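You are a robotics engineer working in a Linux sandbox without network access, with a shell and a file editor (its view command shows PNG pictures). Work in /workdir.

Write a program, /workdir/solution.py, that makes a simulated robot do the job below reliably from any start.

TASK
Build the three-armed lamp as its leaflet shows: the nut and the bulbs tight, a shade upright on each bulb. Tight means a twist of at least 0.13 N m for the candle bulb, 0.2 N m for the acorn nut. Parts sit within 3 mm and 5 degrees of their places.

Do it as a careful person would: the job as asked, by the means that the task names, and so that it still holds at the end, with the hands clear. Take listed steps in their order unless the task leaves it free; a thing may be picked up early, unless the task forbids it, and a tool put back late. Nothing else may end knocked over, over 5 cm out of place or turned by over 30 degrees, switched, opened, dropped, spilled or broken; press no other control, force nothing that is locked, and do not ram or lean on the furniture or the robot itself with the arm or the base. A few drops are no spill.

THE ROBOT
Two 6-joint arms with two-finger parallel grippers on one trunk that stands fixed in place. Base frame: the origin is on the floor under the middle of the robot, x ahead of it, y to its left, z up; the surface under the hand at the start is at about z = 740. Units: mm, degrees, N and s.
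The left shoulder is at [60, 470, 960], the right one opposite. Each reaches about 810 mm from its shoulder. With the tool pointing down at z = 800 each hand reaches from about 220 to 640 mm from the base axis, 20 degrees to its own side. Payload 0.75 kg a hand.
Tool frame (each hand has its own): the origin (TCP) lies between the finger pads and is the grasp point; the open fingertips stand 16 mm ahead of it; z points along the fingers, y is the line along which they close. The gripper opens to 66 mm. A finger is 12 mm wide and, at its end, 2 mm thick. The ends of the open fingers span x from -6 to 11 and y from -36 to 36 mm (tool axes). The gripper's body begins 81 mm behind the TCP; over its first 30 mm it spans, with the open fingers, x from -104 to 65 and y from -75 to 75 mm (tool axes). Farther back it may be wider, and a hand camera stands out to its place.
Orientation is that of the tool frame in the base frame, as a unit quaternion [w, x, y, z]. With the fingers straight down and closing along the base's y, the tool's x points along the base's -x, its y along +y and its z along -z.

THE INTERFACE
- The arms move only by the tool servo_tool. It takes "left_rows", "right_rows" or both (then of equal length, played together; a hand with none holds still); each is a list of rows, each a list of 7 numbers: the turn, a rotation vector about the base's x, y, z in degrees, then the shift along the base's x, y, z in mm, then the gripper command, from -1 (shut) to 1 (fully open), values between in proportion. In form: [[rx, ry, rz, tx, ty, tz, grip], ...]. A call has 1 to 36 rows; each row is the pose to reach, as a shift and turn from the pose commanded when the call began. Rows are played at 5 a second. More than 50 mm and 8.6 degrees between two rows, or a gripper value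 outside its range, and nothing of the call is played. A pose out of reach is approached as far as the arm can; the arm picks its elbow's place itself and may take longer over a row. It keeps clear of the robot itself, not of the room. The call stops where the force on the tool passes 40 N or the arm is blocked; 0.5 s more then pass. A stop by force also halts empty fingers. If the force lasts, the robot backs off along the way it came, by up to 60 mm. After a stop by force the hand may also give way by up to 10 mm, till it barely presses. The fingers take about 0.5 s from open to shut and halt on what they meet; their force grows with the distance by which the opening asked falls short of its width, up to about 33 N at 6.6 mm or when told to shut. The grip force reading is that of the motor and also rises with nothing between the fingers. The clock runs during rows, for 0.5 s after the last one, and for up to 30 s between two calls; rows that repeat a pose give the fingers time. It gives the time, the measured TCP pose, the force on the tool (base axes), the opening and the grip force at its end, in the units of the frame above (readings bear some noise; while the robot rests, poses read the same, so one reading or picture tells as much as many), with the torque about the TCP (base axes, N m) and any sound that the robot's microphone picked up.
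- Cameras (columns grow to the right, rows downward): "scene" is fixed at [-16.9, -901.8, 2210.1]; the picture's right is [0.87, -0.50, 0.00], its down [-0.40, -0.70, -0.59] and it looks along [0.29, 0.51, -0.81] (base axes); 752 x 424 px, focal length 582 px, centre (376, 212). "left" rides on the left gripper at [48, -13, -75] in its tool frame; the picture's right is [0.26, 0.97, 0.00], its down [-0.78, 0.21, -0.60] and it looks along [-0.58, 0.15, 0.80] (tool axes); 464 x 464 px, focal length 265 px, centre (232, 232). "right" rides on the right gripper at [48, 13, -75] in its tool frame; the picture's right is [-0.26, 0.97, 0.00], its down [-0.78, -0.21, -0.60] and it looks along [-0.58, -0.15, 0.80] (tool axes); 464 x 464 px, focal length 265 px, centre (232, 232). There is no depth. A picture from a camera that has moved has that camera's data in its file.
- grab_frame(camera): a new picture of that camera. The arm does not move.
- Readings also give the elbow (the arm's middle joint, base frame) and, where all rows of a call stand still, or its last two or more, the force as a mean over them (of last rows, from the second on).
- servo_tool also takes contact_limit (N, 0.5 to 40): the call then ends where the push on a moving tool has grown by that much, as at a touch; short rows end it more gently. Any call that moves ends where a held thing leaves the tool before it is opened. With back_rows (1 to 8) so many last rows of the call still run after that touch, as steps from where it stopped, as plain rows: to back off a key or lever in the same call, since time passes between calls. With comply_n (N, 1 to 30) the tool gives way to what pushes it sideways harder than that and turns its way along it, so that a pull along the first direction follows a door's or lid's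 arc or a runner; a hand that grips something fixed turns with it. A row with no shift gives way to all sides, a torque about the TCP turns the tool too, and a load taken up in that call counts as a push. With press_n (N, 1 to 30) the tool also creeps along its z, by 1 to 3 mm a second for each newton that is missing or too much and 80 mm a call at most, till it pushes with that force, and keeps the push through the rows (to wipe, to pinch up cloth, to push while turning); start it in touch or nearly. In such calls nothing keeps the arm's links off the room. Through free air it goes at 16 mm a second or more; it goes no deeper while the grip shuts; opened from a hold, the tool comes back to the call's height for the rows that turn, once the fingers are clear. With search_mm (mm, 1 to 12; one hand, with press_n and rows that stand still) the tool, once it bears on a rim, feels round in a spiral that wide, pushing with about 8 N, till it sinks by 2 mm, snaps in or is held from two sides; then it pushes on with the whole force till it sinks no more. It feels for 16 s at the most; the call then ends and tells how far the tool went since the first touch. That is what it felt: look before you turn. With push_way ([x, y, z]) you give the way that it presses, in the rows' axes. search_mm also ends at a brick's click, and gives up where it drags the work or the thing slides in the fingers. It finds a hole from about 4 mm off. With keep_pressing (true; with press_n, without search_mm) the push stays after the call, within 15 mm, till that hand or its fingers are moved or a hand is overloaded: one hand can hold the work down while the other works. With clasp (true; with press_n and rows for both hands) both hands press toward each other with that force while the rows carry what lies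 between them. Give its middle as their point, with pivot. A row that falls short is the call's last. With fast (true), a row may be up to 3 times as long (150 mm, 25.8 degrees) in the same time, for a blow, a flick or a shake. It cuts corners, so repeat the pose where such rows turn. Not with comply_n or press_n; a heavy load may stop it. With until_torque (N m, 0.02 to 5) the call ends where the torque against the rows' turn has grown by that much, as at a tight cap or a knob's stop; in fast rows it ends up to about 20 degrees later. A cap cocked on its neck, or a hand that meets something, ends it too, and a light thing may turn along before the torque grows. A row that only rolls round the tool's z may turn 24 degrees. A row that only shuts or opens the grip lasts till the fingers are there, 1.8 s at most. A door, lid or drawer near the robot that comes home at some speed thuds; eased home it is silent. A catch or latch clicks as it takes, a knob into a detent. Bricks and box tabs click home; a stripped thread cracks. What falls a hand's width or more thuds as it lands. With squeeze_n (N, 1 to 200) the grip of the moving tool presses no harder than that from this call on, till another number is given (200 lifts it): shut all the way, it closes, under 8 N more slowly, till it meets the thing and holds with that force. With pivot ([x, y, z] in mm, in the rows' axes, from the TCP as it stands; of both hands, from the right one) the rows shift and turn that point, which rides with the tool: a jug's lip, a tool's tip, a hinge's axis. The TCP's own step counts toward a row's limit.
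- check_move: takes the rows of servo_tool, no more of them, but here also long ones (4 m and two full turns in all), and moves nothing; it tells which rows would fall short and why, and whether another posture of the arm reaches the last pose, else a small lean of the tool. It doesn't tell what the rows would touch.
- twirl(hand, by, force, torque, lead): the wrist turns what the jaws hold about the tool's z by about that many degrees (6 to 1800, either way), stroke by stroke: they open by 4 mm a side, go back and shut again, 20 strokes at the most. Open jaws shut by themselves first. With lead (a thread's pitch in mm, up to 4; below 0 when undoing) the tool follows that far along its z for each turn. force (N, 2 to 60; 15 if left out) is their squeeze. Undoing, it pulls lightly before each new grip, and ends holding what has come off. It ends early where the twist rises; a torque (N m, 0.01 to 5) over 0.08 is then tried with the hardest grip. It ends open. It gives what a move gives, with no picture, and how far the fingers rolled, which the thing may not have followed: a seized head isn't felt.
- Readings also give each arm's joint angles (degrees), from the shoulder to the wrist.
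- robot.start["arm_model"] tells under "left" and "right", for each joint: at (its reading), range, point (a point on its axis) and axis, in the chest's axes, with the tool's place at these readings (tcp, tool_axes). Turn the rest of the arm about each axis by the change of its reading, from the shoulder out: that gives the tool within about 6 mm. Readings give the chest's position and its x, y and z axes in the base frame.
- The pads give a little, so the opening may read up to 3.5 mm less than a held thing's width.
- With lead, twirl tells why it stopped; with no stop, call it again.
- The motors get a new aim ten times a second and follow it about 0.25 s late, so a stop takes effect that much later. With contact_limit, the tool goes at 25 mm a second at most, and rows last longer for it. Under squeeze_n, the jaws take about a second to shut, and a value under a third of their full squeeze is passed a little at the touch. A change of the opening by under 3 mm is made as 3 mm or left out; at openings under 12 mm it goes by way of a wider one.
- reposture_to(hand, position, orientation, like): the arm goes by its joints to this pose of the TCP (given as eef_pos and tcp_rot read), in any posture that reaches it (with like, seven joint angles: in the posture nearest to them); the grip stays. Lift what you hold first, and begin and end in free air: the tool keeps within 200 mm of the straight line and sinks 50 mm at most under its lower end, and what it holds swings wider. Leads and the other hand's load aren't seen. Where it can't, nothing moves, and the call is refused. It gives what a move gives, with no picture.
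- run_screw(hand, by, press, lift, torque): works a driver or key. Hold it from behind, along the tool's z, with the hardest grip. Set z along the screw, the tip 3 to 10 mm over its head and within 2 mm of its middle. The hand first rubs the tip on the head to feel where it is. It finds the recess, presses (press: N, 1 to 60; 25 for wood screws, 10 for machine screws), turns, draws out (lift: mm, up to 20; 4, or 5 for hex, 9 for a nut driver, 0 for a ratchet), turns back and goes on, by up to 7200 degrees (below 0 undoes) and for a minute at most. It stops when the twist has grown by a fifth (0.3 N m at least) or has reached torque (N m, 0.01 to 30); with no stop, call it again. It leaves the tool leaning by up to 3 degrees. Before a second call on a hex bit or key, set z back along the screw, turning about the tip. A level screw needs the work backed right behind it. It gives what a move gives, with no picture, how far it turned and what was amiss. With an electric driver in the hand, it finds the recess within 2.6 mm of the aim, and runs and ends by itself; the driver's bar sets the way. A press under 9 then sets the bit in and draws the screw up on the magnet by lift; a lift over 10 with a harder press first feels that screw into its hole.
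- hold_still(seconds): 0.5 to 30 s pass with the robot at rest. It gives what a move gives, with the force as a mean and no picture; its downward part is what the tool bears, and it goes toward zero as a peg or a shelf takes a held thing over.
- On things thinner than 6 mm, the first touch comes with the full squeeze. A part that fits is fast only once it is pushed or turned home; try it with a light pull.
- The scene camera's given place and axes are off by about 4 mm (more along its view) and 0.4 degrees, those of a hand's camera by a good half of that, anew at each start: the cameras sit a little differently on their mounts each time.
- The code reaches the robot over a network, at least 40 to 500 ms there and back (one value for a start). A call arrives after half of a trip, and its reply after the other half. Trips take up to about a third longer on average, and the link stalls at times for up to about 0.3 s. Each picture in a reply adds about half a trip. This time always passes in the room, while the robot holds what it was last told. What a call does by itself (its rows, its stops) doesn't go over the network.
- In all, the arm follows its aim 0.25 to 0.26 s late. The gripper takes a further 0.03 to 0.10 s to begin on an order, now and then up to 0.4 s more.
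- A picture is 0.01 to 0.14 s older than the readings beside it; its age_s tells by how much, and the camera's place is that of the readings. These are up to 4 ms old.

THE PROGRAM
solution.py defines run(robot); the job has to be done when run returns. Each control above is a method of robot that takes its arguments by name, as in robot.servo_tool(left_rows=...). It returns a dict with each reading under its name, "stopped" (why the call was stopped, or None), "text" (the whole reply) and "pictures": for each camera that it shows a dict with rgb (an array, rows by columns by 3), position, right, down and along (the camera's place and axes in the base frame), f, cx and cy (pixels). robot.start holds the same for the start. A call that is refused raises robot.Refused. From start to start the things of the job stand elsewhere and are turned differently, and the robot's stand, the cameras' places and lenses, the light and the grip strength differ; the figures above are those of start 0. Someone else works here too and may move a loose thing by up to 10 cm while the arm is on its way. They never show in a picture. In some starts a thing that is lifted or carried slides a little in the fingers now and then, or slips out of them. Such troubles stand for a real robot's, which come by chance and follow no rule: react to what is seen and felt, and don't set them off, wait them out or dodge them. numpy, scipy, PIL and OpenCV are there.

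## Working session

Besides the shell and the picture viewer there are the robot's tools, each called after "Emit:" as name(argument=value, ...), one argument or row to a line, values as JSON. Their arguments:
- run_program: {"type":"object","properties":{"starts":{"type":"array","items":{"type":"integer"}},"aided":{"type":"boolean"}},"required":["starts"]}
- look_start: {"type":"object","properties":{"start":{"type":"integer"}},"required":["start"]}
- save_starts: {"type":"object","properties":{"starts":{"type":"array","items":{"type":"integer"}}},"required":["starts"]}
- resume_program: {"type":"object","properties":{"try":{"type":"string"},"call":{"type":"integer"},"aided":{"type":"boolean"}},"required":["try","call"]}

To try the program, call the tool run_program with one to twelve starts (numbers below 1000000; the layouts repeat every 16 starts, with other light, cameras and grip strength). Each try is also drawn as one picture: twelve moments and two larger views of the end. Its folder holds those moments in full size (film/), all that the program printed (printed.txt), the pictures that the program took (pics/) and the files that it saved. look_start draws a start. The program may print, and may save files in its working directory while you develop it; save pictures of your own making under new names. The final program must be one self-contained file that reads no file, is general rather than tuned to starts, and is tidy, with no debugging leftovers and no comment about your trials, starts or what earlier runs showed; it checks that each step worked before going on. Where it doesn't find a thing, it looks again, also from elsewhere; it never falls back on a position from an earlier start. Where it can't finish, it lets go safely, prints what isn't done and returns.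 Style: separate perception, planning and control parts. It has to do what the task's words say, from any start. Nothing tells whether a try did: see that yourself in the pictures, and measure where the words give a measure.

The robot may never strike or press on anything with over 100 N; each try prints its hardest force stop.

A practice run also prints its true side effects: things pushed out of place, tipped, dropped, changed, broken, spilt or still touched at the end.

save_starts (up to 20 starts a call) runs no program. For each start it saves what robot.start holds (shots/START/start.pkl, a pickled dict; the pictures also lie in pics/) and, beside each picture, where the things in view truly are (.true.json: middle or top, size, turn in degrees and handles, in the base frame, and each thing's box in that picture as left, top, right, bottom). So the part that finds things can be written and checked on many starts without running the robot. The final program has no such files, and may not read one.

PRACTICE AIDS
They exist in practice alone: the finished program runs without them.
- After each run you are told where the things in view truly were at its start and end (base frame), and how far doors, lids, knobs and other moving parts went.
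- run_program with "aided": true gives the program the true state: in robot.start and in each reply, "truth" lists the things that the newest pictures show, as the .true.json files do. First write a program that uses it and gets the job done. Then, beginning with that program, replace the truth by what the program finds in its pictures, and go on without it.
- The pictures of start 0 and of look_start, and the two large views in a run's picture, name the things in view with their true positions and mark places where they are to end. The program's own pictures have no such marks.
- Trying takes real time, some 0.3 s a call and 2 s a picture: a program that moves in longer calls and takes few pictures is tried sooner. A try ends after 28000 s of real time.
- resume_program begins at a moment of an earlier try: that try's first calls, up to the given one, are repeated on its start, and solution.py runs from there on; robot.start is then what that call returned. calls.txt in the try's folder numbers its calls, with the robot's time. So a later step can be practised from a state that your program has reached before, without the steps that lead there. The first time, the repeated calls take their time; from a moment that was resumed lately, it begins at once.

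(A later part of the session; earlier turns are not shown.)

View /tmp/z.png

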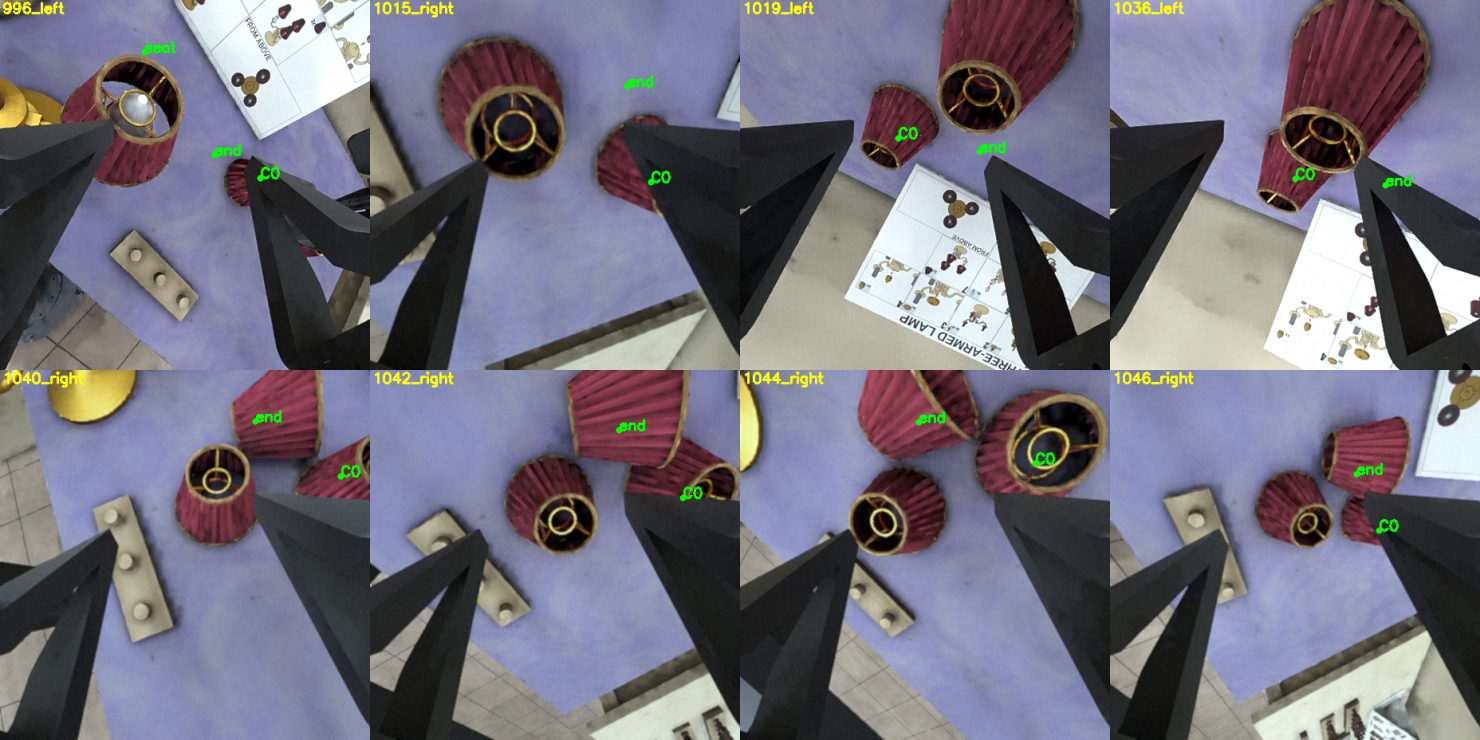

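```bash
cd /workdir; cat src/h_clearance.py; sed -n 42,80p src/c_parts.py
```

```text
# ======================================================================================
# Planning: clearance and paths
# ======================================================================================

class Probe:
    """Points of a moving body, in small clusters so that far things are ruled out quickly."""

    def __init__(self, points, spacing, padding=0.0):
        seeds = points[thinned(points, spacing)]
        owner = norm(points[:, None] - seeds).argmin(1)
        self.clusters = np.array([np.resize(points[owner == k], (np.bincount(owner).max(), 3))
                                  for k in range(len(seeds))])
        self.centres = self.clusters.mean(1)
        self.radii = norm(self.clusters - self.centres[:, None]).max(1)
        self.points, self.padding = points, padding

    def clearance(self, poses, things, within):
        """For each pose, the gap to the table and the things, cut off at `within`."""
        reach = within + self.padding
        gaps = np.minimum((poses[:, 2, :3] @ self.points.T).min(1) + poses[:, 2, 3] - TABLE_Z, reach)
        centres = apply(poses, self.centres)
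        for thing in things:
            least = thing.distance(centres, reach + self.radii.max() + 1) - self.radii
            rows, columns = np.nonzero(least < gaps[:, None])
            if len(rows):
                np.minimum.at(gaps, rows, thing.distance(apply(poses[rows], self.clusters[columns]), reach).min(1))
        return gaps - self.padding


def finger_probe(shape):
    skin = shape.pieces[0].surface(1.5)[0]
    tip = skin[skin[:, 2] > -4]
    return Probe(np.vstack([tip[thinned(tip, 2.5)], shape.points]), 16)


FINGER_PROBES = [finger_probe(shape) for shape in FINGERS]
PALM_PROBE = Probe(PALM.points, 36, 4)
LINK_PROBE = Probe(np.outer(np.arange(0, 301, 20), Z), 50, 46)


@functools.cache
def load_probe(shape):
    return Probe(shape.points, 20)


def hand_clearance(tools, openings, things, within):
    """The gap that fingers and palm keep at these tool poses."""
    half = np.broadcast_to(openings, len(tools))[:, None] * Y / 2
    gaps = [probe.clearance(tools @ pose(half * side), things, within) for probe, side in zip(FINGER_PROBES, (1, -1))]
    return np.minimum.reduce([*gaps, PALM_PROBE.clearance(tools, things, within)])


def forearm_pose(elbow, wrist):
    return pose(elbow, frame(wrist - elbow, np.cross(wrist - elbow, [0.01, 0.02, 1])))


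def hand_body(tool, opening):
    return [*fingers(tool, opening), Thing(PALM, tool)]


def arm_body(kinematics, joints, opening):
    """An arm as things that the other one has to avoid."""
    elbow, wrist, tool = kinematics.links(joints)
    return [*hand_body(tool, opening), Thing(LINK, forearm_pose(elbow, wrist))]


class Space:
    """The room that one arm has among some things, with its opening and its load (posed in the tool)."""

    MARGIN = 22.0

    def __init__(self, kinematics, things, opening, load=None, table=None):
        self.kinematics, self.opening, self.load, self.table = kinematics, opening, load, table
        self.things = [*things, Thing(BOUNDS, pose())]

    def clearance(self, joints, within=MARGIN, opening=None):
        """The smallest gap for each set of joint angles; -99 out of reach."""
        result = np.full(len(joints), -99.0)
        valid = self.kinematics.room(joints) > -1.5
        if valid.any():
            elbow, wrist, tools = self.kinematics.links(joints[valid])
            openings = np.broadcast_to(self.opening if opening is None else opening, len(joints))[valid]
            gaps = [hand_clearance(tools, openings, self.things, within),
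                    LINK_PROBE.clearance(forearm_pose(elbow, wrist), self.things, within)]
            if self.load:
                gaps.append(load_probe(self.load.shape).clearance(tools @ self.load.T, self.things, within))
            result[valid] = np.minimum.reduce(gaps)
        return result

    def line_clearance(self, starts, shifts, steps, within=8.0, opening=None):
        """The smallest gap while tool poses go straight by these shifts; -99 where they cannot."""
        gaps, before = np.full(len(starts), float(within)), None
        for share in np.linspace(0, 1, steps):
            joints = self.kinematics.solve(shifted(starts, shifts * share))
            if before is not None:
                joints[~(np.abs(joints - before).max(1) < 40)] = np.nan
            joints[gaps < -3] = np.nan
            gaps, before = np.minimum(gaps, self.clearance(joints, within, opening)), joints
        return gaps

    def retreat(self, joints):
        """The tool pose to which a hand close to something best goes straight; None where it need not or cannot."""
        kinematics, tool = self.kinematics, self.kinematics.tool(joints)
        homeward = unit((kinematics.shoulder - pos(tool)) * [1, 1, 0])
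        goals = np.array([kinematics.backed(tool, back) for back in (40, 70)]
                         + [shifted(tool, (Z + homeward * lean) * rise)
                            for rise in (25, 45, 90) for lean in (0, 0.4, 1.5)])
        lines = kinematics.solve(nudged(tool, np.linspace(0, 1, 13)[:, None, None] * difference(goals, tool)))
        gaps = np.maximum(self.clearance(lines.reshape(-1, 6), 12), -12).reshape(13, -1)
        scores = gaps[1:].min(0) + gaps[1:4].mean(0) + gaps[-1] - norm(pos(goals) - pos(tool)) / 100
        usable = (np.abs(np.diff(lines, axis=0)).max((0, 2)) < 20) & (gaps[-1] > gaps[0]) & (gaps[0] < 8)
        return goals[np.where(usable, scores, -np.inf).argmax()] if usable.any() else None

    def _risk(self, joints):
        """How far a load goes beyond its bounds: over the table's edge, or leaning."""
        if not self.load:
            return np.zeros(len(joints))
        poses = self.kinematics.tool(joints) @ self.load.T
        outside = self.table.distance(apply(poses, self.load.shape.middle[None])[:, 0]) + 25
        return np.maximum(np.maximum(outside, angle_between(axis_z(poses), Z) - MOST_LEAN.get(self.load.shape, 180)), 0)

    def _stations(self, start, goal, count, risk):
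        """Free joint angles round and above the straight way."""
        random = np.random.default_rng(count)
        between = start + (goal - start) * np.clip(random.uniform(-0.3, 1.3, (count * 8, 1)), 0, 1)
        scales = random.uniform(0.1, 1, (len(between), 1))
        tools = self.kinematics.tool(between)
        turns = random.normal(size=(len(tools), 3)) * 30
        if self.load and self.load.shape in MOST_LEAN:
            tools[:, :3, :3] = np.array([turn_onto(axis, Z) for axis in axis_z(tools @ self.load.T)]) @ rot(tools)
            turns *= Z
        shifts = random.normal(size=(len(tools), 3)) * [110, 110, 70] + Z * 110
        ends = self.kinematics.tool(np.array([start, goal]))
        tools = [shifted(ends, Z * 45), shifted(ends, Z * 100), ends @ pose(-Z * 60),
                 nudged(tools, np.hstack([turns, shifts]) * scales)]
        joints = self.kinematics.solve(np.concatenate(tools))
        joints = joints[self.kinematics.room(joints) > 2]
        return joints[(self.clearance(joints) > self.MARGIN - 0.1) & (self._risk(joints) < risk)][:count]

    def path(self, start, goal):
        """Joint waypoints from start to goal, or None. Tight ends may be left and entered gradually."""
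        ends = np.array([start, goal])
        end_gaps, end_tools, risk = self.clearance(ends), self.kinematics.tool(ends), self._risk(ends).max() + 4

        def is_free(a, b):
            joints = np.linspace(a, b, int(travel(a, b) / 14) + 3)[1:-1]
            steps = difference(self.kinematics.tool(joints)[:, None], end_tools)
            needed = (end_gaps - 3 + 0.15 * (norm(steps[..., 3:]) + norm(steps[..., :3]))).min(1)
            needed = np.minimum(needed, self.MARGIN - 2)
            return self._risk(joints).max() < risk and all((self.clearance(joints[k::3]) > needed[k::3]).all()
                                                           for k in (1, 0, 2))

        if is_free(start, goal):
            return [goal]
        for count in (40, 150):
            nodes = np.vstack([ends, self._stations(start, goal, count, risk)])
            costs, checked = travel(nodes[:, None], nodes) + 60, set()
            costs[0, 1] = costs[1, 0] = np.inf
            while len(checked) < 4 * count:
                lengths, before = dijkstra(costs, indices=1, return_predecessors=True)
                if np.isinf(lengths[0]):
                    break
                route = [0]
                while route[-1] != 1:
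                    route.append(before[route[-1]])
                for i, j in zip(route, route[1:]):
                    if (i, j) not in checked:
                        checked |= {(i, j)}
                        if not is_free(nodes[i], nodes[j]):
                            costs[i, j] = costs[j, i] = np.inf
                            costs[:, [i, j]] += 25  # so that the search turns to other stations
                            break
                else:
                    return list(nodes[route[1:]])
        return None


MOST_LEAN = {COLUMN: 6, SHADE: 20}


def travel(a, b):
    """Roughly how far the hand's corners go between two sets of joint angles."""
    return norm((a - b) * [9, 9, 7, 3.5, 3.5, 2])
SPOKE = np.array([[13, 0, 60.5], [25.5, 0, 72.5]])

HOLDER_ON_PAN = Shape("holder", [Turned(piece.material, piece.profile) for piece in ARM.pieces[3:]], True, 5.0)

ARM_RACK = Shape("arm rack", [
    block(WOOD, [-72, -99.6, 0], [71.5, 99.6, 15]), block(WOOD, [-61.8, -99.6, 15], [-34.2, 99.6, 29.4]),
    *(Turned(WOOD, [(0, 29.4), (14.1, 29.4), (14.1, 53.6), (5.5, 53.6), (5.5, 32), (0, 32)], pose([-48, y, 0]), (0, 0))
      for y in (-66, 0, 66))], gap=12.0)

BULB_RACK = Shape("bulb rack", [block(WOOD, [-94.7, -30, 0], [94.7, 30, 21.5])], gap=10.0)

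SLEEVE_BOARD = Shape("sleeve board", [
    block(WOOD, [-84.5, -25, 0], [84.5, 25, 11]),
    *(Turned(WOOD, [(0, 11), (8.1, 11), (8.1, 25.6), (0, 25.6)], pose([x, 0, 0])) for x in (-58, 0, 58))], gap=10.0)

LEAFLET = Shape("leaflet", [
    block(WHITE, [0, -209.5, 0], [3, 209.5, 297], pose([0, 0, 3.6], about(Y, 30))),
    block(WHITE, [0, -209.5, 0], [220, 209.5, 3])], gap=25.0)

FINGER_CORNERS = np.array([(x, y, z) for z, xs, ys in [(16, (-2.5, 8.5), (0, 2.5)), (-47, (-22, 29), (0, 17)),
                                                      (-68, (-20, 25), (0, 22))] for x in xs for y in ys], float)
FINGERS = [Shape("finger", [Hull(DARK, FINGER_CORNERS * [1, side, 1])], gap=7.0) for side in (1, -1)]
PALM = Shape("palm", [
    box(DARK, (-22, 26), (-75, 75), (-68, -128)), box(DARK, (-32, 26), (-28, 28), (-128, -200)),
    box(DARK, (-110, -60), (-22, 22), (-92, -140)), box(DARK, (-70, -22), (-14, 14), (-110, -152)),
    box(DARK, (26, 66), (-27, 27), (-73, -108))], gap=13.0)
LINK = Shape("link", [Tube(DARK, [(0, 0), (0, 300)], 36)], gap=30.0)
BOUNDS = Shape("the robot's trunk, and the room beyond the table", [
    box(DARK, (-200, 180), (-620, 620), (500, 832)), box(DARK, (-200, 175), (-620, 620), (832, 853)),
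    box(DARK, (880, 1100), (-900, 900), (500, 1600)),
    *(box(DARK, (-20, 125), (400 * side, 540 * side), (832, 1010)) for side in (1, -1)),
    *(box(DARK, (-400, 900), (795 * side, 1100 * side), (500, 1600)) for side in (1, -1))], gap=400.0)


def fingers(tool, opening):
    return [Thing(shape, tool @ pose(Y * side * opening / 2)) for shape, side in zip(FINGERS, (1, -1))]
```

```bash
cd /workdir; md5sum solution.py final.py; wc -l solution.py; ls; ls src; ls -d runs/* 2>/dev/null | tail -5
```

```text
5ada806673b8e3e0f45518821f3e4ae8  solution.py
5ada806673b8e3e0f45518821f3e4ae8  final.py
3045 solution.py
__pycache__
build.sh
dev
dry.sh
e1.py
e2.py
final.py
final.sh
fitk.py
kin.py
lib.py
m.py
ml.py
par.sh
pics
runs
sfm.py
shots
solution.py
src
start0
t.py
tt.py
u.py
v
xlib.py
z.py
a_geometry.py
b_shapes.py
c_parts.py
d_pictures.py
e_fitting.py
f_finding.py
h_clearance.py
i_grasps.py
j_site.py
k_leaflet.py
m_control.py
p_cell.py
q_looking.py
r_handling.py
s_mounting.py
t_job.py
runs/036_start260
runs/036_start262
runs/036_start263
runs/036_start266
runs/036_start269
```

```bash
cd /workdir; cat src/h_clearance.py
```

```text
# ======================================================================================
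# Planning: clearance and paths
# ======================================================================================

class Probe:
    """Points of a moving body, in small clusters so that far things are ruled out quickly."""

    def __init__(self, points, spacing, padding=0.0):
        seeds = points[thinned(points, spacing)]
        owner = norm(points[:, None] - seeds).argmin(1)
        self.clusters = np.array([np.resize(points[owner == k], (np.bincount(owner).max(), 3))
                                  for k in range(len(seeds))])
        self.centres = self.clusters.mean(1)
        self.radii = norm(self.clusters - self.centres[:, None]).max(1)
        self.points, self.padding = points, padding

    def clearance(self, poses, things, within):
        """For each pose, the gap to the table and the things, cut off at `within`."""
        reach = within + self.padding
        gaps = np.minimum((poses[:, 2, :3] @ self.points.T).min(1) + poses[:, 2, 3] - TABLE_Z, reach)
        centres = apply(poses, self.centres)
        for thing in things:
            least = thing.distance(centres, reach + self.radii.max() + 1) - self.radii
            rows, columns = np.nonzero(least < gaps[:, None])
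            if len(rows):
                np.minimum.at(gaps, rows, thing.distance(apply(poses[rows], self.clusters[columns]), reach).min(1))
        return gaps - self.padding


def finger_probe(shape):
    skin = shape.pieces[0].surface(1.5)[0]
    tip = skin[skin[:, 2] > -4]
    return Probe(np.vstack([tip[thinned(tip, 2.5)], shape.points]), 16)


FINGER_PROBES = [finger_probe(shape) for shape in FINGERS]
PALM_PROBE = Probe(PALM.points, 36, 4)
LINK_PROBE = Probe(np.outer(np.arange(0, 301, 20), Z), 50, 46)


@functools.cache
def load_probe(shape):
    return Probe(shape.points, 20)


def hand_clearance(tools, openings, things, within):
    """The gap that fingers and palm keep at these tool poses."""
    half = np.broadcast_to(openings, len(tools))[:, None] * Y / 2
    gaps = [probe.clearance(tools @ pose(half * side), things, within) for probe, side in zip(FINGER_PROBES, (1, -1))]
    return np.minimum.reduce([*gaps, PALM_PROBE.clearance(tools, things, within)])


def forearm_pose(elbow, wrist):
    return pose(elbow, frame(wrist - elbow, np.cross(wrist - elbow, [0.01, 0.02, 1])))


def hand_body(tool, opening):
    return [*fingers(tool, opening), Thing(PALM, tool)]


def arm_body(kinematics, joints, opening):
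    """An arm as things that the other one has to avoid."""
    elbow, wrist, tool = kinematics.links(joints)
    return [*hand_body(tool, opening), Thing(LINK, forearm_pose(elbow, wrist))]


class Space:
    """The room that one arm has among some things, with its opening and its load (posed in the tool)."""

    MARGIN = 22.0

    def __init__(self, kinematics, things, opening, load=None, table=None):
        self.kinematics, self.opening, self.load, self.table = kinematics, opening, load, table
        self.things = [*things, Thing(BOUNDS, pose())]

    def clearance(self, joints, within=MARGIN, opening=None):
        """The smallest gap for each set of joint angles; -99 out of reach."""
        result = np.full(len(joints), -99.0)
        valid = self.kinematics.room(joints) > -1.5
        if valid.any():
            elbow, wrist, tools = self.kinematics.links(joints[valid])
            openings = np.broadcast_to(self.opening if opening is None else opening, len(joints))[valid]
            gaps = [hand_clearance(tools, openings, self.things, within),
                    LINK_PROBE.clearance(forearm_pose(elbow, wrist), self.things, within)]
            if self.load:
                gaps.append(load_probe(self.load.shape).clearance(tools @ self.load.T, self.things, within))
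            result[valid] = np.minimum.reduce(gaps)
        return result

    def line_clearance(self, starts, shifts, steps, within=8.0, opening=None):
        """The smallest gap while tool poses go straight by these shifts; -99 where they cannot."""
        gaps, before = np.full(len(starts), float(within)), None
        for share in np.linspace(0, 1, steps):
            joints = self.kinematics.solve(shifted(starts, shifts * share))
            if before is not None:
                joints[~(np.abs(joints - before).max(1) < 40)] = np.nan
            joints[gaps < -3] = np.nan
            gaps, before = np.minimum(gaps, self.clearance(joints, within, opening)), joints
        return gaps

    def retreat(self, joints):
        """The tool pose to which a hand close to something best goes straight; None where it need not or cannot."""
        kinematics, tool = self.kinematics, self.kinematics.tool(joints)
        homeward = unit((kinematics.shoulder - pos(tool)) * [1, 1, 0])
        goals = np.array([kinematics.backed(tool, back) for back in (40, 70)]
                         + [shifted(tool, (Z + homeward * lean) * rise)
                            for rise in (25, 45, 90) for lean in (0, 0.4, 1.5)])
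        lines = kinematics.solve(nudged(tool, np.linspace(0, 1, 13)[:, None, None] * difference(goals, tool)))
        gaps = np.maximum(self.clearance(lines.reshape(-1, 6), 12), -12).reshape(13, -1)
        scores = gaps[1:].min(0) + gaps[1:4].mean(0) + gaps[-1] - norm(pos(goals) - pos(tool)) / 100
        usable = (np.abs(np.diff(lines, axis=0)).max((0, 2)) < 20) & (gaps[-1] > gaps[0]) & (gaps[0] < 8)
        return goals[np.where(usable, scores, -np.inf).argmax()] if usable.any() else None

    def _risk(self, joints):
        """How far a load goes beyond its bounds: over the table's edge, or leaning."""
        if not self.load:
            return np.zeros(len(joints))
        poses = self.kinematics.tool(joints) @ self.load.T
        outside = self.table.distance(apply(poses, self.load.shape.middle[None])[:, 0]) + 25
        return np.maximum(np.maximum(outside, angle_between(axis_z(poses), Z) - MOST_LEAN.get(self.load.shape, 180)), 0)

    def _stations(self, start, goal, count, risk):
        """Free joint angles round and above the straight way."""
        random = np.random.default_rng(count)
        between = start + (goal - start) * np.clip(random.uniform(-0.3, 1.3, (count * 8, 1)), 0, 1)
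        scales = random.uniform(0.1, 1, (len(between), 1))
        tools = self.kinematics.tool(between)
        turns = random.normal(size=(len(tools), 3)) * 30
        if self.load and self.load.shape in MOST_LEAN:
            tools[:, :3, :3] = np.array([turn_onto(axis, Z) for axis in axis_z(tools @ self.load.T)]) @ rot(tools)
            turns *= Z
        shifts = random.normal(size=(len(tools), 3)) * [110, 110, 70] + Z * 110
        ends = self.kinematics.tool(np.array([start, goal]))
        tools = [shifted(ends, Z * 45), shifted(ends, Z * 100), ends @ pose(-Z * 60),
                 nudged(tools, np.hstack([turns, shifts]) * scales)]
        joints = self.kinematics.solve(np.concatenate(tools))
        joints = joints[self.kinematics.room(joints) > 2]
        return joints[(self.clearance(joints) > self.MARGIN - 0.1) & (self._risk(joints) < risk)][:count]

    def path(self, start, goal):
        """Joint waypoints from start to goal, or None. Tight ends may be left and entered gradually."""
        ends = np.array([start, goal])
        end_gaps, end_tools, risk = self.clearance(ends), self.kinematics.tool(ends), self._risk(ends).max() + 4

        def is_free(a, b):
            joints = np.linspace(a, b, int(travel(a, b) / 14) + 3)[1:-1]
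            steps = difference(self.kinematics.tool(joints)[:, None], end_tools)
            needed = (end_gaps - 3 + 0.15 * (norm(steps[..., 3:]) + norm(steps[..., :3]))).min(1)
            needed = np.minimum(needed, self.MARGIN - 2)
            return self._risk(joints).max() < risk and all((self.clearance(joints[k::3]) > needed[k::3]).all()
                                                           for k in (1, 0, 2))

        if is_free(start, goal):
            return [goal]
        for count in (40, 150):
            nodes = np.vstack([ends, self._stations(start, goal, count, risk)])
            costs, checked = travel(nodes[:, None], nodes) + 60, set()
            costs[0, 1] = costs[1, 0] = np.inf
            while len(checked) < 4 * count:
                lengths, before = dijkstra(costs, indices=1, return_predecessors=True)
                if np.isinf(lengths[0]):
                    break
                route = [0]
                while route[-1] != 1:
                    route.append(before[route[-1]])
                for i, j in zip(route, route[1:]):
                    if (i, j) not in checked:
                        checked |= {(i, j)}
                        if not is_free(nodes[i], nodes[j]):
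                            costs[i, j] = costs[j, i] = np.inf
                            costs[:, [i, j]] += 25  # so that the search turns to other stations
                            break
                else:
                    return list(nodes[route[1:]])
        return None


MOST_LEAN = {COLUMN: 6, SHADE: 20}


def travel(a, b):
    """Roughly how far the hand's corners go between two sets of joint angles."""
    return norm((a - b) * [9, 9, 7, 3.5, 3.5, 2])
```

```bash
cd /workdir; cat src/p_cell.py; sed -n 955,990p runs/036_start266/calls.txt | cut -c1-260
```

```text
# ======================================================================================
# Control: two arms among the things on the table
# ======================================================================================

PARKED = np.array([20, -25, 125, 0, 70, 0.0])
UNSEEN = Thing(Shape("unseen", [box(DARK, (150, 900), (-750, 750), (TABLE_Z, TABLE_Z + 120))], gap=400.0), pose())


class Cell:
    """The two arms, and what is known of the things on the table."""

    def __init__(self, robot):
        self.arms = [Arm(robot, hand) for hand in HANDS]
        self.calibration = Calibration({arm.hand: arm.camera for arm in self.arms})
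        self.backdrop, self.things = None, []
        self.wary = True  # something may be on the table that is not among the things
        self.spots = []  # places where something may have changed
        self.tried = []  # tool poses at which a grip was tried

    @property
    def table(self):
        return self.backdrop.table if self.backdrop else None

    @property
    def column(self):
        for thing in self.things:
            if thing.shape is COLUMN:
                return thing
        raise Mishap("the column was not found")

    def other(self, arm):
        return self.arms[arm is self.arms[0]]

    def besides(self, *things):
        return [thing for thing in self.things if thing not in things]

    def space(self, arm, extra=()):
        things = self.things + self.other(arm).body + [UNSEEN] * self.wary + list(extra)
        return Space(arm.kinematics, things, arm.opening, arm.load, self.table)

    def go(self, arm, goal, *further):
        """Move an arm to joint angles round everything; the other arm makes room for these and the further ones."""
        other, goals = self.other(arm), np.array([goal, *further])
        if arm.kinematics.room(goal) < -2:
            raise Mishap(f"the {arm.hand} arm cannot reach that far")
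        against, alone = (Space(arm.kinematics, things, arm.opening, arm.load).clearance(goals)
                          for things in (other.body, []))
        if (against < alone).any() and not other.load:
            self.park(other)
        path = self.space(arm).path(arm.joints, goal)
        if path is None and not other.load:
            self.park(other)
            path = self.space(arm).path(arm.joints, goal)
        if path is None or not arm.follow(path, 0.6 if arm.load else 1.0):
            raise Mishap(f"no way was found for the {arm.hand} arm")

    def park(self, arm):
        goal = np.append(PARKED[:5], np.clip(arm.joints[5], -90, 90))
        path = self.space(arm).path(arm.joints, goal) if travel(arm.joints, goal) > 40 else None
        if path:
            arm.follow(path)

    def view(self, arm, points, eyes=(), ahead=(), subject=None, distance=150.0, lowest=12.0):
        """Take an empty hand to where its camera sees the points, from another side than these eyes did.

        It keeps clear of the other arm, also at its joint angles `ahead`. Returns whether there is such a place.
        """
        other = self.other(arm)
        arm.open_to(OPEN)
        space = self.space(arm, [thing for joints in ahead for thing in arm_body(other.kinematics, joints, OPEN)])
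        screens = self.besides(subject) + arm_body(other.kinematics, other.joints, other.opening)
        points = np.reshape(points, (-1, 3))
        for goal in viewpoints(arm.camera, space, arm.joints, points, screens, eyes, distance, lowest)[:3]:
            path = self.space(arm).path(arm.joints, goal)
            if path and arm.follow(path):
                return True
        return False

    def snap(self, arm):
        picture = arm.picture()
        if self.calibration.grain:
            self.calibration.register(picture)
        return picture

    def screens(self, *things):
        """What may hide these things: the other things and the hands."""
        return self.besides(*things) + [thing for arm in self.arms for thing in arm.body]

    def refit(self, thing, pictures, slack, reaches=(6, 4, 2, 2)):
        """Bring a thing's pose up to date from fresh pictures; returns whether they show it there."""
        screens = self.screens(*thing.family)
        fit = fit_pose(thing, pictures, screens, slack, reaches)
        seen = rated(thing, fit, pictures, screens)
        note("refit", thing.shape.name, difference(fit.T, thing.T), fit.shares, fit.counts, "q", seen.quality, pictures=pictures, things=[seen])
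        if seen.quality > 0.3:
            thing.move_to(fit.T)
        return seen.quality > 0.3

    def locate(self, part, pictures):
        """Refit the lamp, then this part's branch, which has play in its socket; returns whether it was seen."""
        lamp = self.column
        lamp.move_to(levelled(lamp.T))
        found = self.refit(lamp, pictures, (0.6, 0.6, 3, 3, 3, 1), (8, 5, 3, 2, 2))
        for branch in lamp.riders:
            if branch.shape is ARM and part in branch.family:
                found = self.refit(branch, pictures, (0.7, 0.7, 1, 2, 2, 1))
        return found

    def lose(self, thing):
        """Forget where a loose part is, and look for it before going on."""
        self.spots.append(thing.middle)
        self.things, self.wary = self.besides(thing), True
        return Mishap(f"the {thing.shape.name} is not where it should be")
955 2009.9 s grab_frame
956 2011.6 s reposture_to
957 2015.6 s servo_tool
958 2021.2 s servo_tool
959 2021.5 s grab_frame
960 2026.0 s servo_tool
961 2028.2 s servo_tool
962 2029.2 s servo_tool
963 2030.2 s servo_tool
964 2032.1 s servo_tool
965 2033.1 s servo_tool
966 2036.1 s servo_tool
967 2038.5 s servo_tool
968 2054.0 s servo_tool
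969 2056.9 s servo_tool
970 2058.9 s servo_tool
971 2059.9 s servo_tool
972 2061.3 s servo_tool
973 2063.1 s servo_tool
974 2065.5 s servo_tool
975 2067.4 s servo_tool
976 2067.7 s grab_frame
977 2069.1 s reposture_to
978 2074.3 s servo_tool
979 2077.6 s servo_tool
980 2077.9 s grab_frame
981 2082.3 s servo_tool
982 2082.6 s grab_frame
983 2085.4 s servo_tool
984 2085.7 s grab_frame
985 2089.1 s servo_tool
986 2089.3 s grab_frame
987 2095.0 s servo_tool
988 2096.0 s servo_tool
989 2104.5 s servo_tool
990 2105.9 s servo_tool
```

```bash
cd /workdir; cat src/r_handling.py
```

```text
# ======================================================================================
# Skills: taking, passing on and putting down
# ======================================================================================

SQUEEZE = {COLUMN: 200, ARM: 200, COVER: 25, NUT: 25, SLEEVE: 14, BULB: 14, SHADE: 10}
PIVOTS = [nudged(pose(), np.array(step, float)) for step in
          ([0, 14, 0, 0, 0, 0], [0, -14, 0, 0, 0, 0], [10, 0, 0, 0, 0, 0], [-10, 0, 0, 0, 0, 0], [0, 30, 0, 0, 0, 0],
           [0, -30, 0, 0, 0, 0], [0, 0, 0, 0, 0, 7], [0, 0, 0, 7, 0, 0], [0, 0, 0, -7, 0, 0])]


def withdraw(arm, opening):
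    arm.open_to(opening)
    arm.load = None
    arm.glide(arm.kinematics.backed(arm.tool, STAND_OFF))


def go_round(arm, tool, width):
    """From the stand-off, bring the open fingers round something that wide; returns whether they got there."""
    arm.open_to(opening_for(width))
    entry = arm.kinematics.backed(tool, 24)
    arm.glide(entry)
    arm.settle(entry, tolerance=(2.0, 2.0, 3.0), tries=3)
    arm.glide(tool @ pose(-Z * 2), 0.25)
    miss = arm.settle(tool, tolerance=(1.5, 1.4, 1.2))
    note("   around", miss, difference(arm.tool, tool))
    return miss < 3


def take(arm, thing, T, grasp):
    """Shut the hand on a thing that is at T by the arm's own readings."""
    if go_round(arm, T @ grasp.T, grasp.width):
        arm.shut(SQUEEZE[thing.shape])
    note("   shut", difference(arm.tool, T @ grasp.T), "width", grasp.width, arm.opening)
    if not max(grasp.width - grasp.give, 2.5) < arm.opening < grasp.width + 3.5:
        withdraw(arm, opening_for(grasp.width))
        raise Mishap(f"the {arm.hand} hand did not get its grip")
    in_hand = inverse(arm.tool) @ T
    arm.load, arm.source = Thing(thing.shape, shifted(in_hand, -Y * (in_hand @ grasp.T)[1, 3])), thing
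    arm.held = arm.opening


def grip(cell, arm, thing, grasp):
    """Take hold of a thing where it stands, after a close look at it."""
    arm.open_to(OPEN)
    cell.go(arm, *arm.kinematics.solve(np.array([stand_off(thing.T @ grasp.T), thing.T @ grasp.T])))
    cell.spots = [thing.middle]
    picture = cell.snap(arm)
    if not cell.refit(thing, [picture], (2, 2, 3, 2, 2, 0.7)):
        raise Mishap(f"the {thing.shape.name} is not where it was")
    cell.tried.append(thing.T @ grasp.T)
    if thing.shape is BULB and lies_reversed(thing, picture, cell.screens(thing)):
        thing.move_to(thing.T @ BULB.flip)
        raise Mishap("the bulb lies the other way round")
    take(arm, thing, arm.tool @ inverse(picture.tool) @ thing.T, grasp)
    cell.things.remove(thing)


def pick_up(cell, arm, part, grasp):
    grip(cell, arm, part, grasp)
    arm.glide(shifted(arm.tool, Z * lift_for(part, cell.things)), 0.3)


def let_go(cell, arm):
    """Open the hand and draw it back; returns what it held, among the things again."""
    thing = arm.source
    thing.move_to(arm.carried.T)
    cell.things.append(thing)
    cell.spots = [thing.middle]
    withdraw(arm, opening_for(arm.opening))
    return thing


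def check_hold(cell, arm):
    """Feel whether the hand still holds its load; if not, keep clear of where that may be till it is looked for."""
    arm.shut(SQUEEZE[arm.load.shape])
    if arm.opening > max(0.8 * arm.held - 4, 2.0):
        return
    thing, last = arm.source, arm.carried
    if norm(last.middle - thing.middle) > 100:
        thing.move_to(last.T)
    cell.things.append(thing)
    cell.spots = [thing.middle, np.append(last.middle[:2], TABLE_Z + 20)]
    arm.load, cell.wary = None, True


def measure_load(cell, arm):
    """Fit the pose of an arm's load in its hand to a picture from each hand; returns the pictures, made to agree."""
    pictures, shape = [cell.snap(arm), cell.snap(cell.other(arm))], arm.load.shape
    screens = cell.things + hand_body(arm.tool, arm.opening)
    fit = fit_pose(arm.load, pictures, screens, (6, 4), held=True)
    if fit.share < 0.6:
        starts = [fit.T] + [pivot @ arm.load.T for pivot in PIVOTS] + [arm.load.T @ shape.flip] * (shape is BULB)
        fit = best_fit(arm.load, starts, pictures, screens, (8, 5), held=True)
    pictures[0].T = shifted(pictures[0].T, fit.shift)
    note("   load", shape.name, difference(fit.T, arm.load.T), fit.shares, fit.counts, "shift", fit.shift, pictures=pictures, things=[Thing(shape, pictures[0].tool @ fit.T)])
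    if fit.share < 0.3:
        raise Mishap(f"the {shape.name} does not sit in the hand as it should")
    arm.load.T = fit.T
    return pictures


def hand_over(cell, giver, wanted):
    """Pass the giver's load to the other hand, in one of the wanted grasps; returns that grasp."""
    taker, shape = cell.other(giver), giver.load.shape
    joints, grasp = next(hand_overs(giver, taker, cell.things, cell.table, wanted), (None, None))
    if grasp is None:
        raise Mishap(f"no way was found to pass the {shape.name} to the {taker.hand} hand")
    note("hand over", shape.name, "to", taker.hand, pos(giver.kinematics.tool(joints)), grasp.width, grasp.mounts)
    cell.go(giver, joints)
    points = apply(giver.carried.T, shape.points[:6])
    cell.view(taker, points, [pos(giver.camera.place(giver.joints))], distance=170, lowest=-30)
    measure_load(cell, giver)
    cell.go(taker, taker.kinematics.solve(giver.carried.T @ grasp.T @ pose(-Z * STAND_OFF)))
    own, seen = measure_load(cell, giver)
    take(taker, giver.source, taker.tool @ inverse(seen.tool) @ own.tool @ giver.load.T, grasp)
    withdraw(giver, opening_for(giver.opening))
    cell.park(giver)
    return grasp


def fetch(cell, arm, part, grasp, goals, merits, rise):
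    """Pick a part up, and pass it on till a hand holds it as one of the goals needs; returns that arm and goal."""
    pick_up(cell, arm, part, grasp)
    for _ in range(4):
        for holding in (inverse(arm.load.T), grasp.T) if grasp.mounts else ():
            goal = plan_place(arm, holding, goals, cell.things, rise, merits)
            if goal is not None:
                return arm, goal
        placings = [(placing_scores(hand.kinematics, part.shape, goals, cell.things, rise) + merits[:, None]).max(0)
                    for hand in (cell.other(arm), arm)]
        grasp, arm = hand_over(cell, arm, taking_scores(part.shape, *placings)), cell.other(arm)
    raise Mishap(f"no way was found to put the {part.shape.name} in its place")


def put_down(cell, arm, goal):
    """Set the load gently on the table, and see where it has come to rest."""
    cell.go(arm, *arm.kinematics.solve(shifted(goal, np.outer([LIFT, 0], Z)) @ inverse(arm.load.T)))
    arm.glide(shifted(goal, Z * 7) @ inverse(arm.load.T), 0.3)
    arm.settle(shifted(goal, Z * 3) @ inverse(arm.load.T), tolerance=(2.0, 4.0, 1.5))
    arm.press(2, 3)
    thing = let_go(cell, arm)
    arm.open_to(OPEN)
    if not cell.refit(thing, [cell.snap(arm)], (3, 3, 6, 5, 5, 1), (9, 6, 4, 2, 2)):
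        raise cell.lose(thing)


def haul(cell, column, site):
    """Slide the heavy column towards its site, and see where it has got to."""
    plan = plan_haul(cell.arms, column, cell.besides(column), site)
    if plan is None:
        raise Mishap("no grasp was found to slide the column")
    arm, grasp, poses = plan
    note("haul", arm.hand, grasp.width, pos(poses[0]), pos(poses[-1]), "site", pos(site), difference(site, column.T))
    cell.park(cell.other(arm))
    grip(cell, arm, column, grasp)
    arm.haul(poses @ inverse(poses[0]) @ arm.tool, unit(pos(poses[-1]) - pos(poses[0])) * 11 + Z * 6)
    let_go(cell, arm)
    column.move_to(levelled(column.T))
    arm.open_to(OPEN)
    pictures = [cell.snap(arm)]
    for viewer in (cell.other(arm), arm):
        if cell.view(viewer, column.middle, [pos(picture.T) for picture in pictures], subject=column, distance=190):
            pictures.append(cell.snap(viewer))
    seen = verify(column, pictures, cell.besides(column))
    note("hauled", difference(seen.T, column.T), "to site", difference(site, seen.T), seen.quality, pictures=pictures, things=[seen])
    if seen.quality < 0.45:
        raise Mishap("the column is not where it was slid to")
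    column.move_to(seen.T)
```

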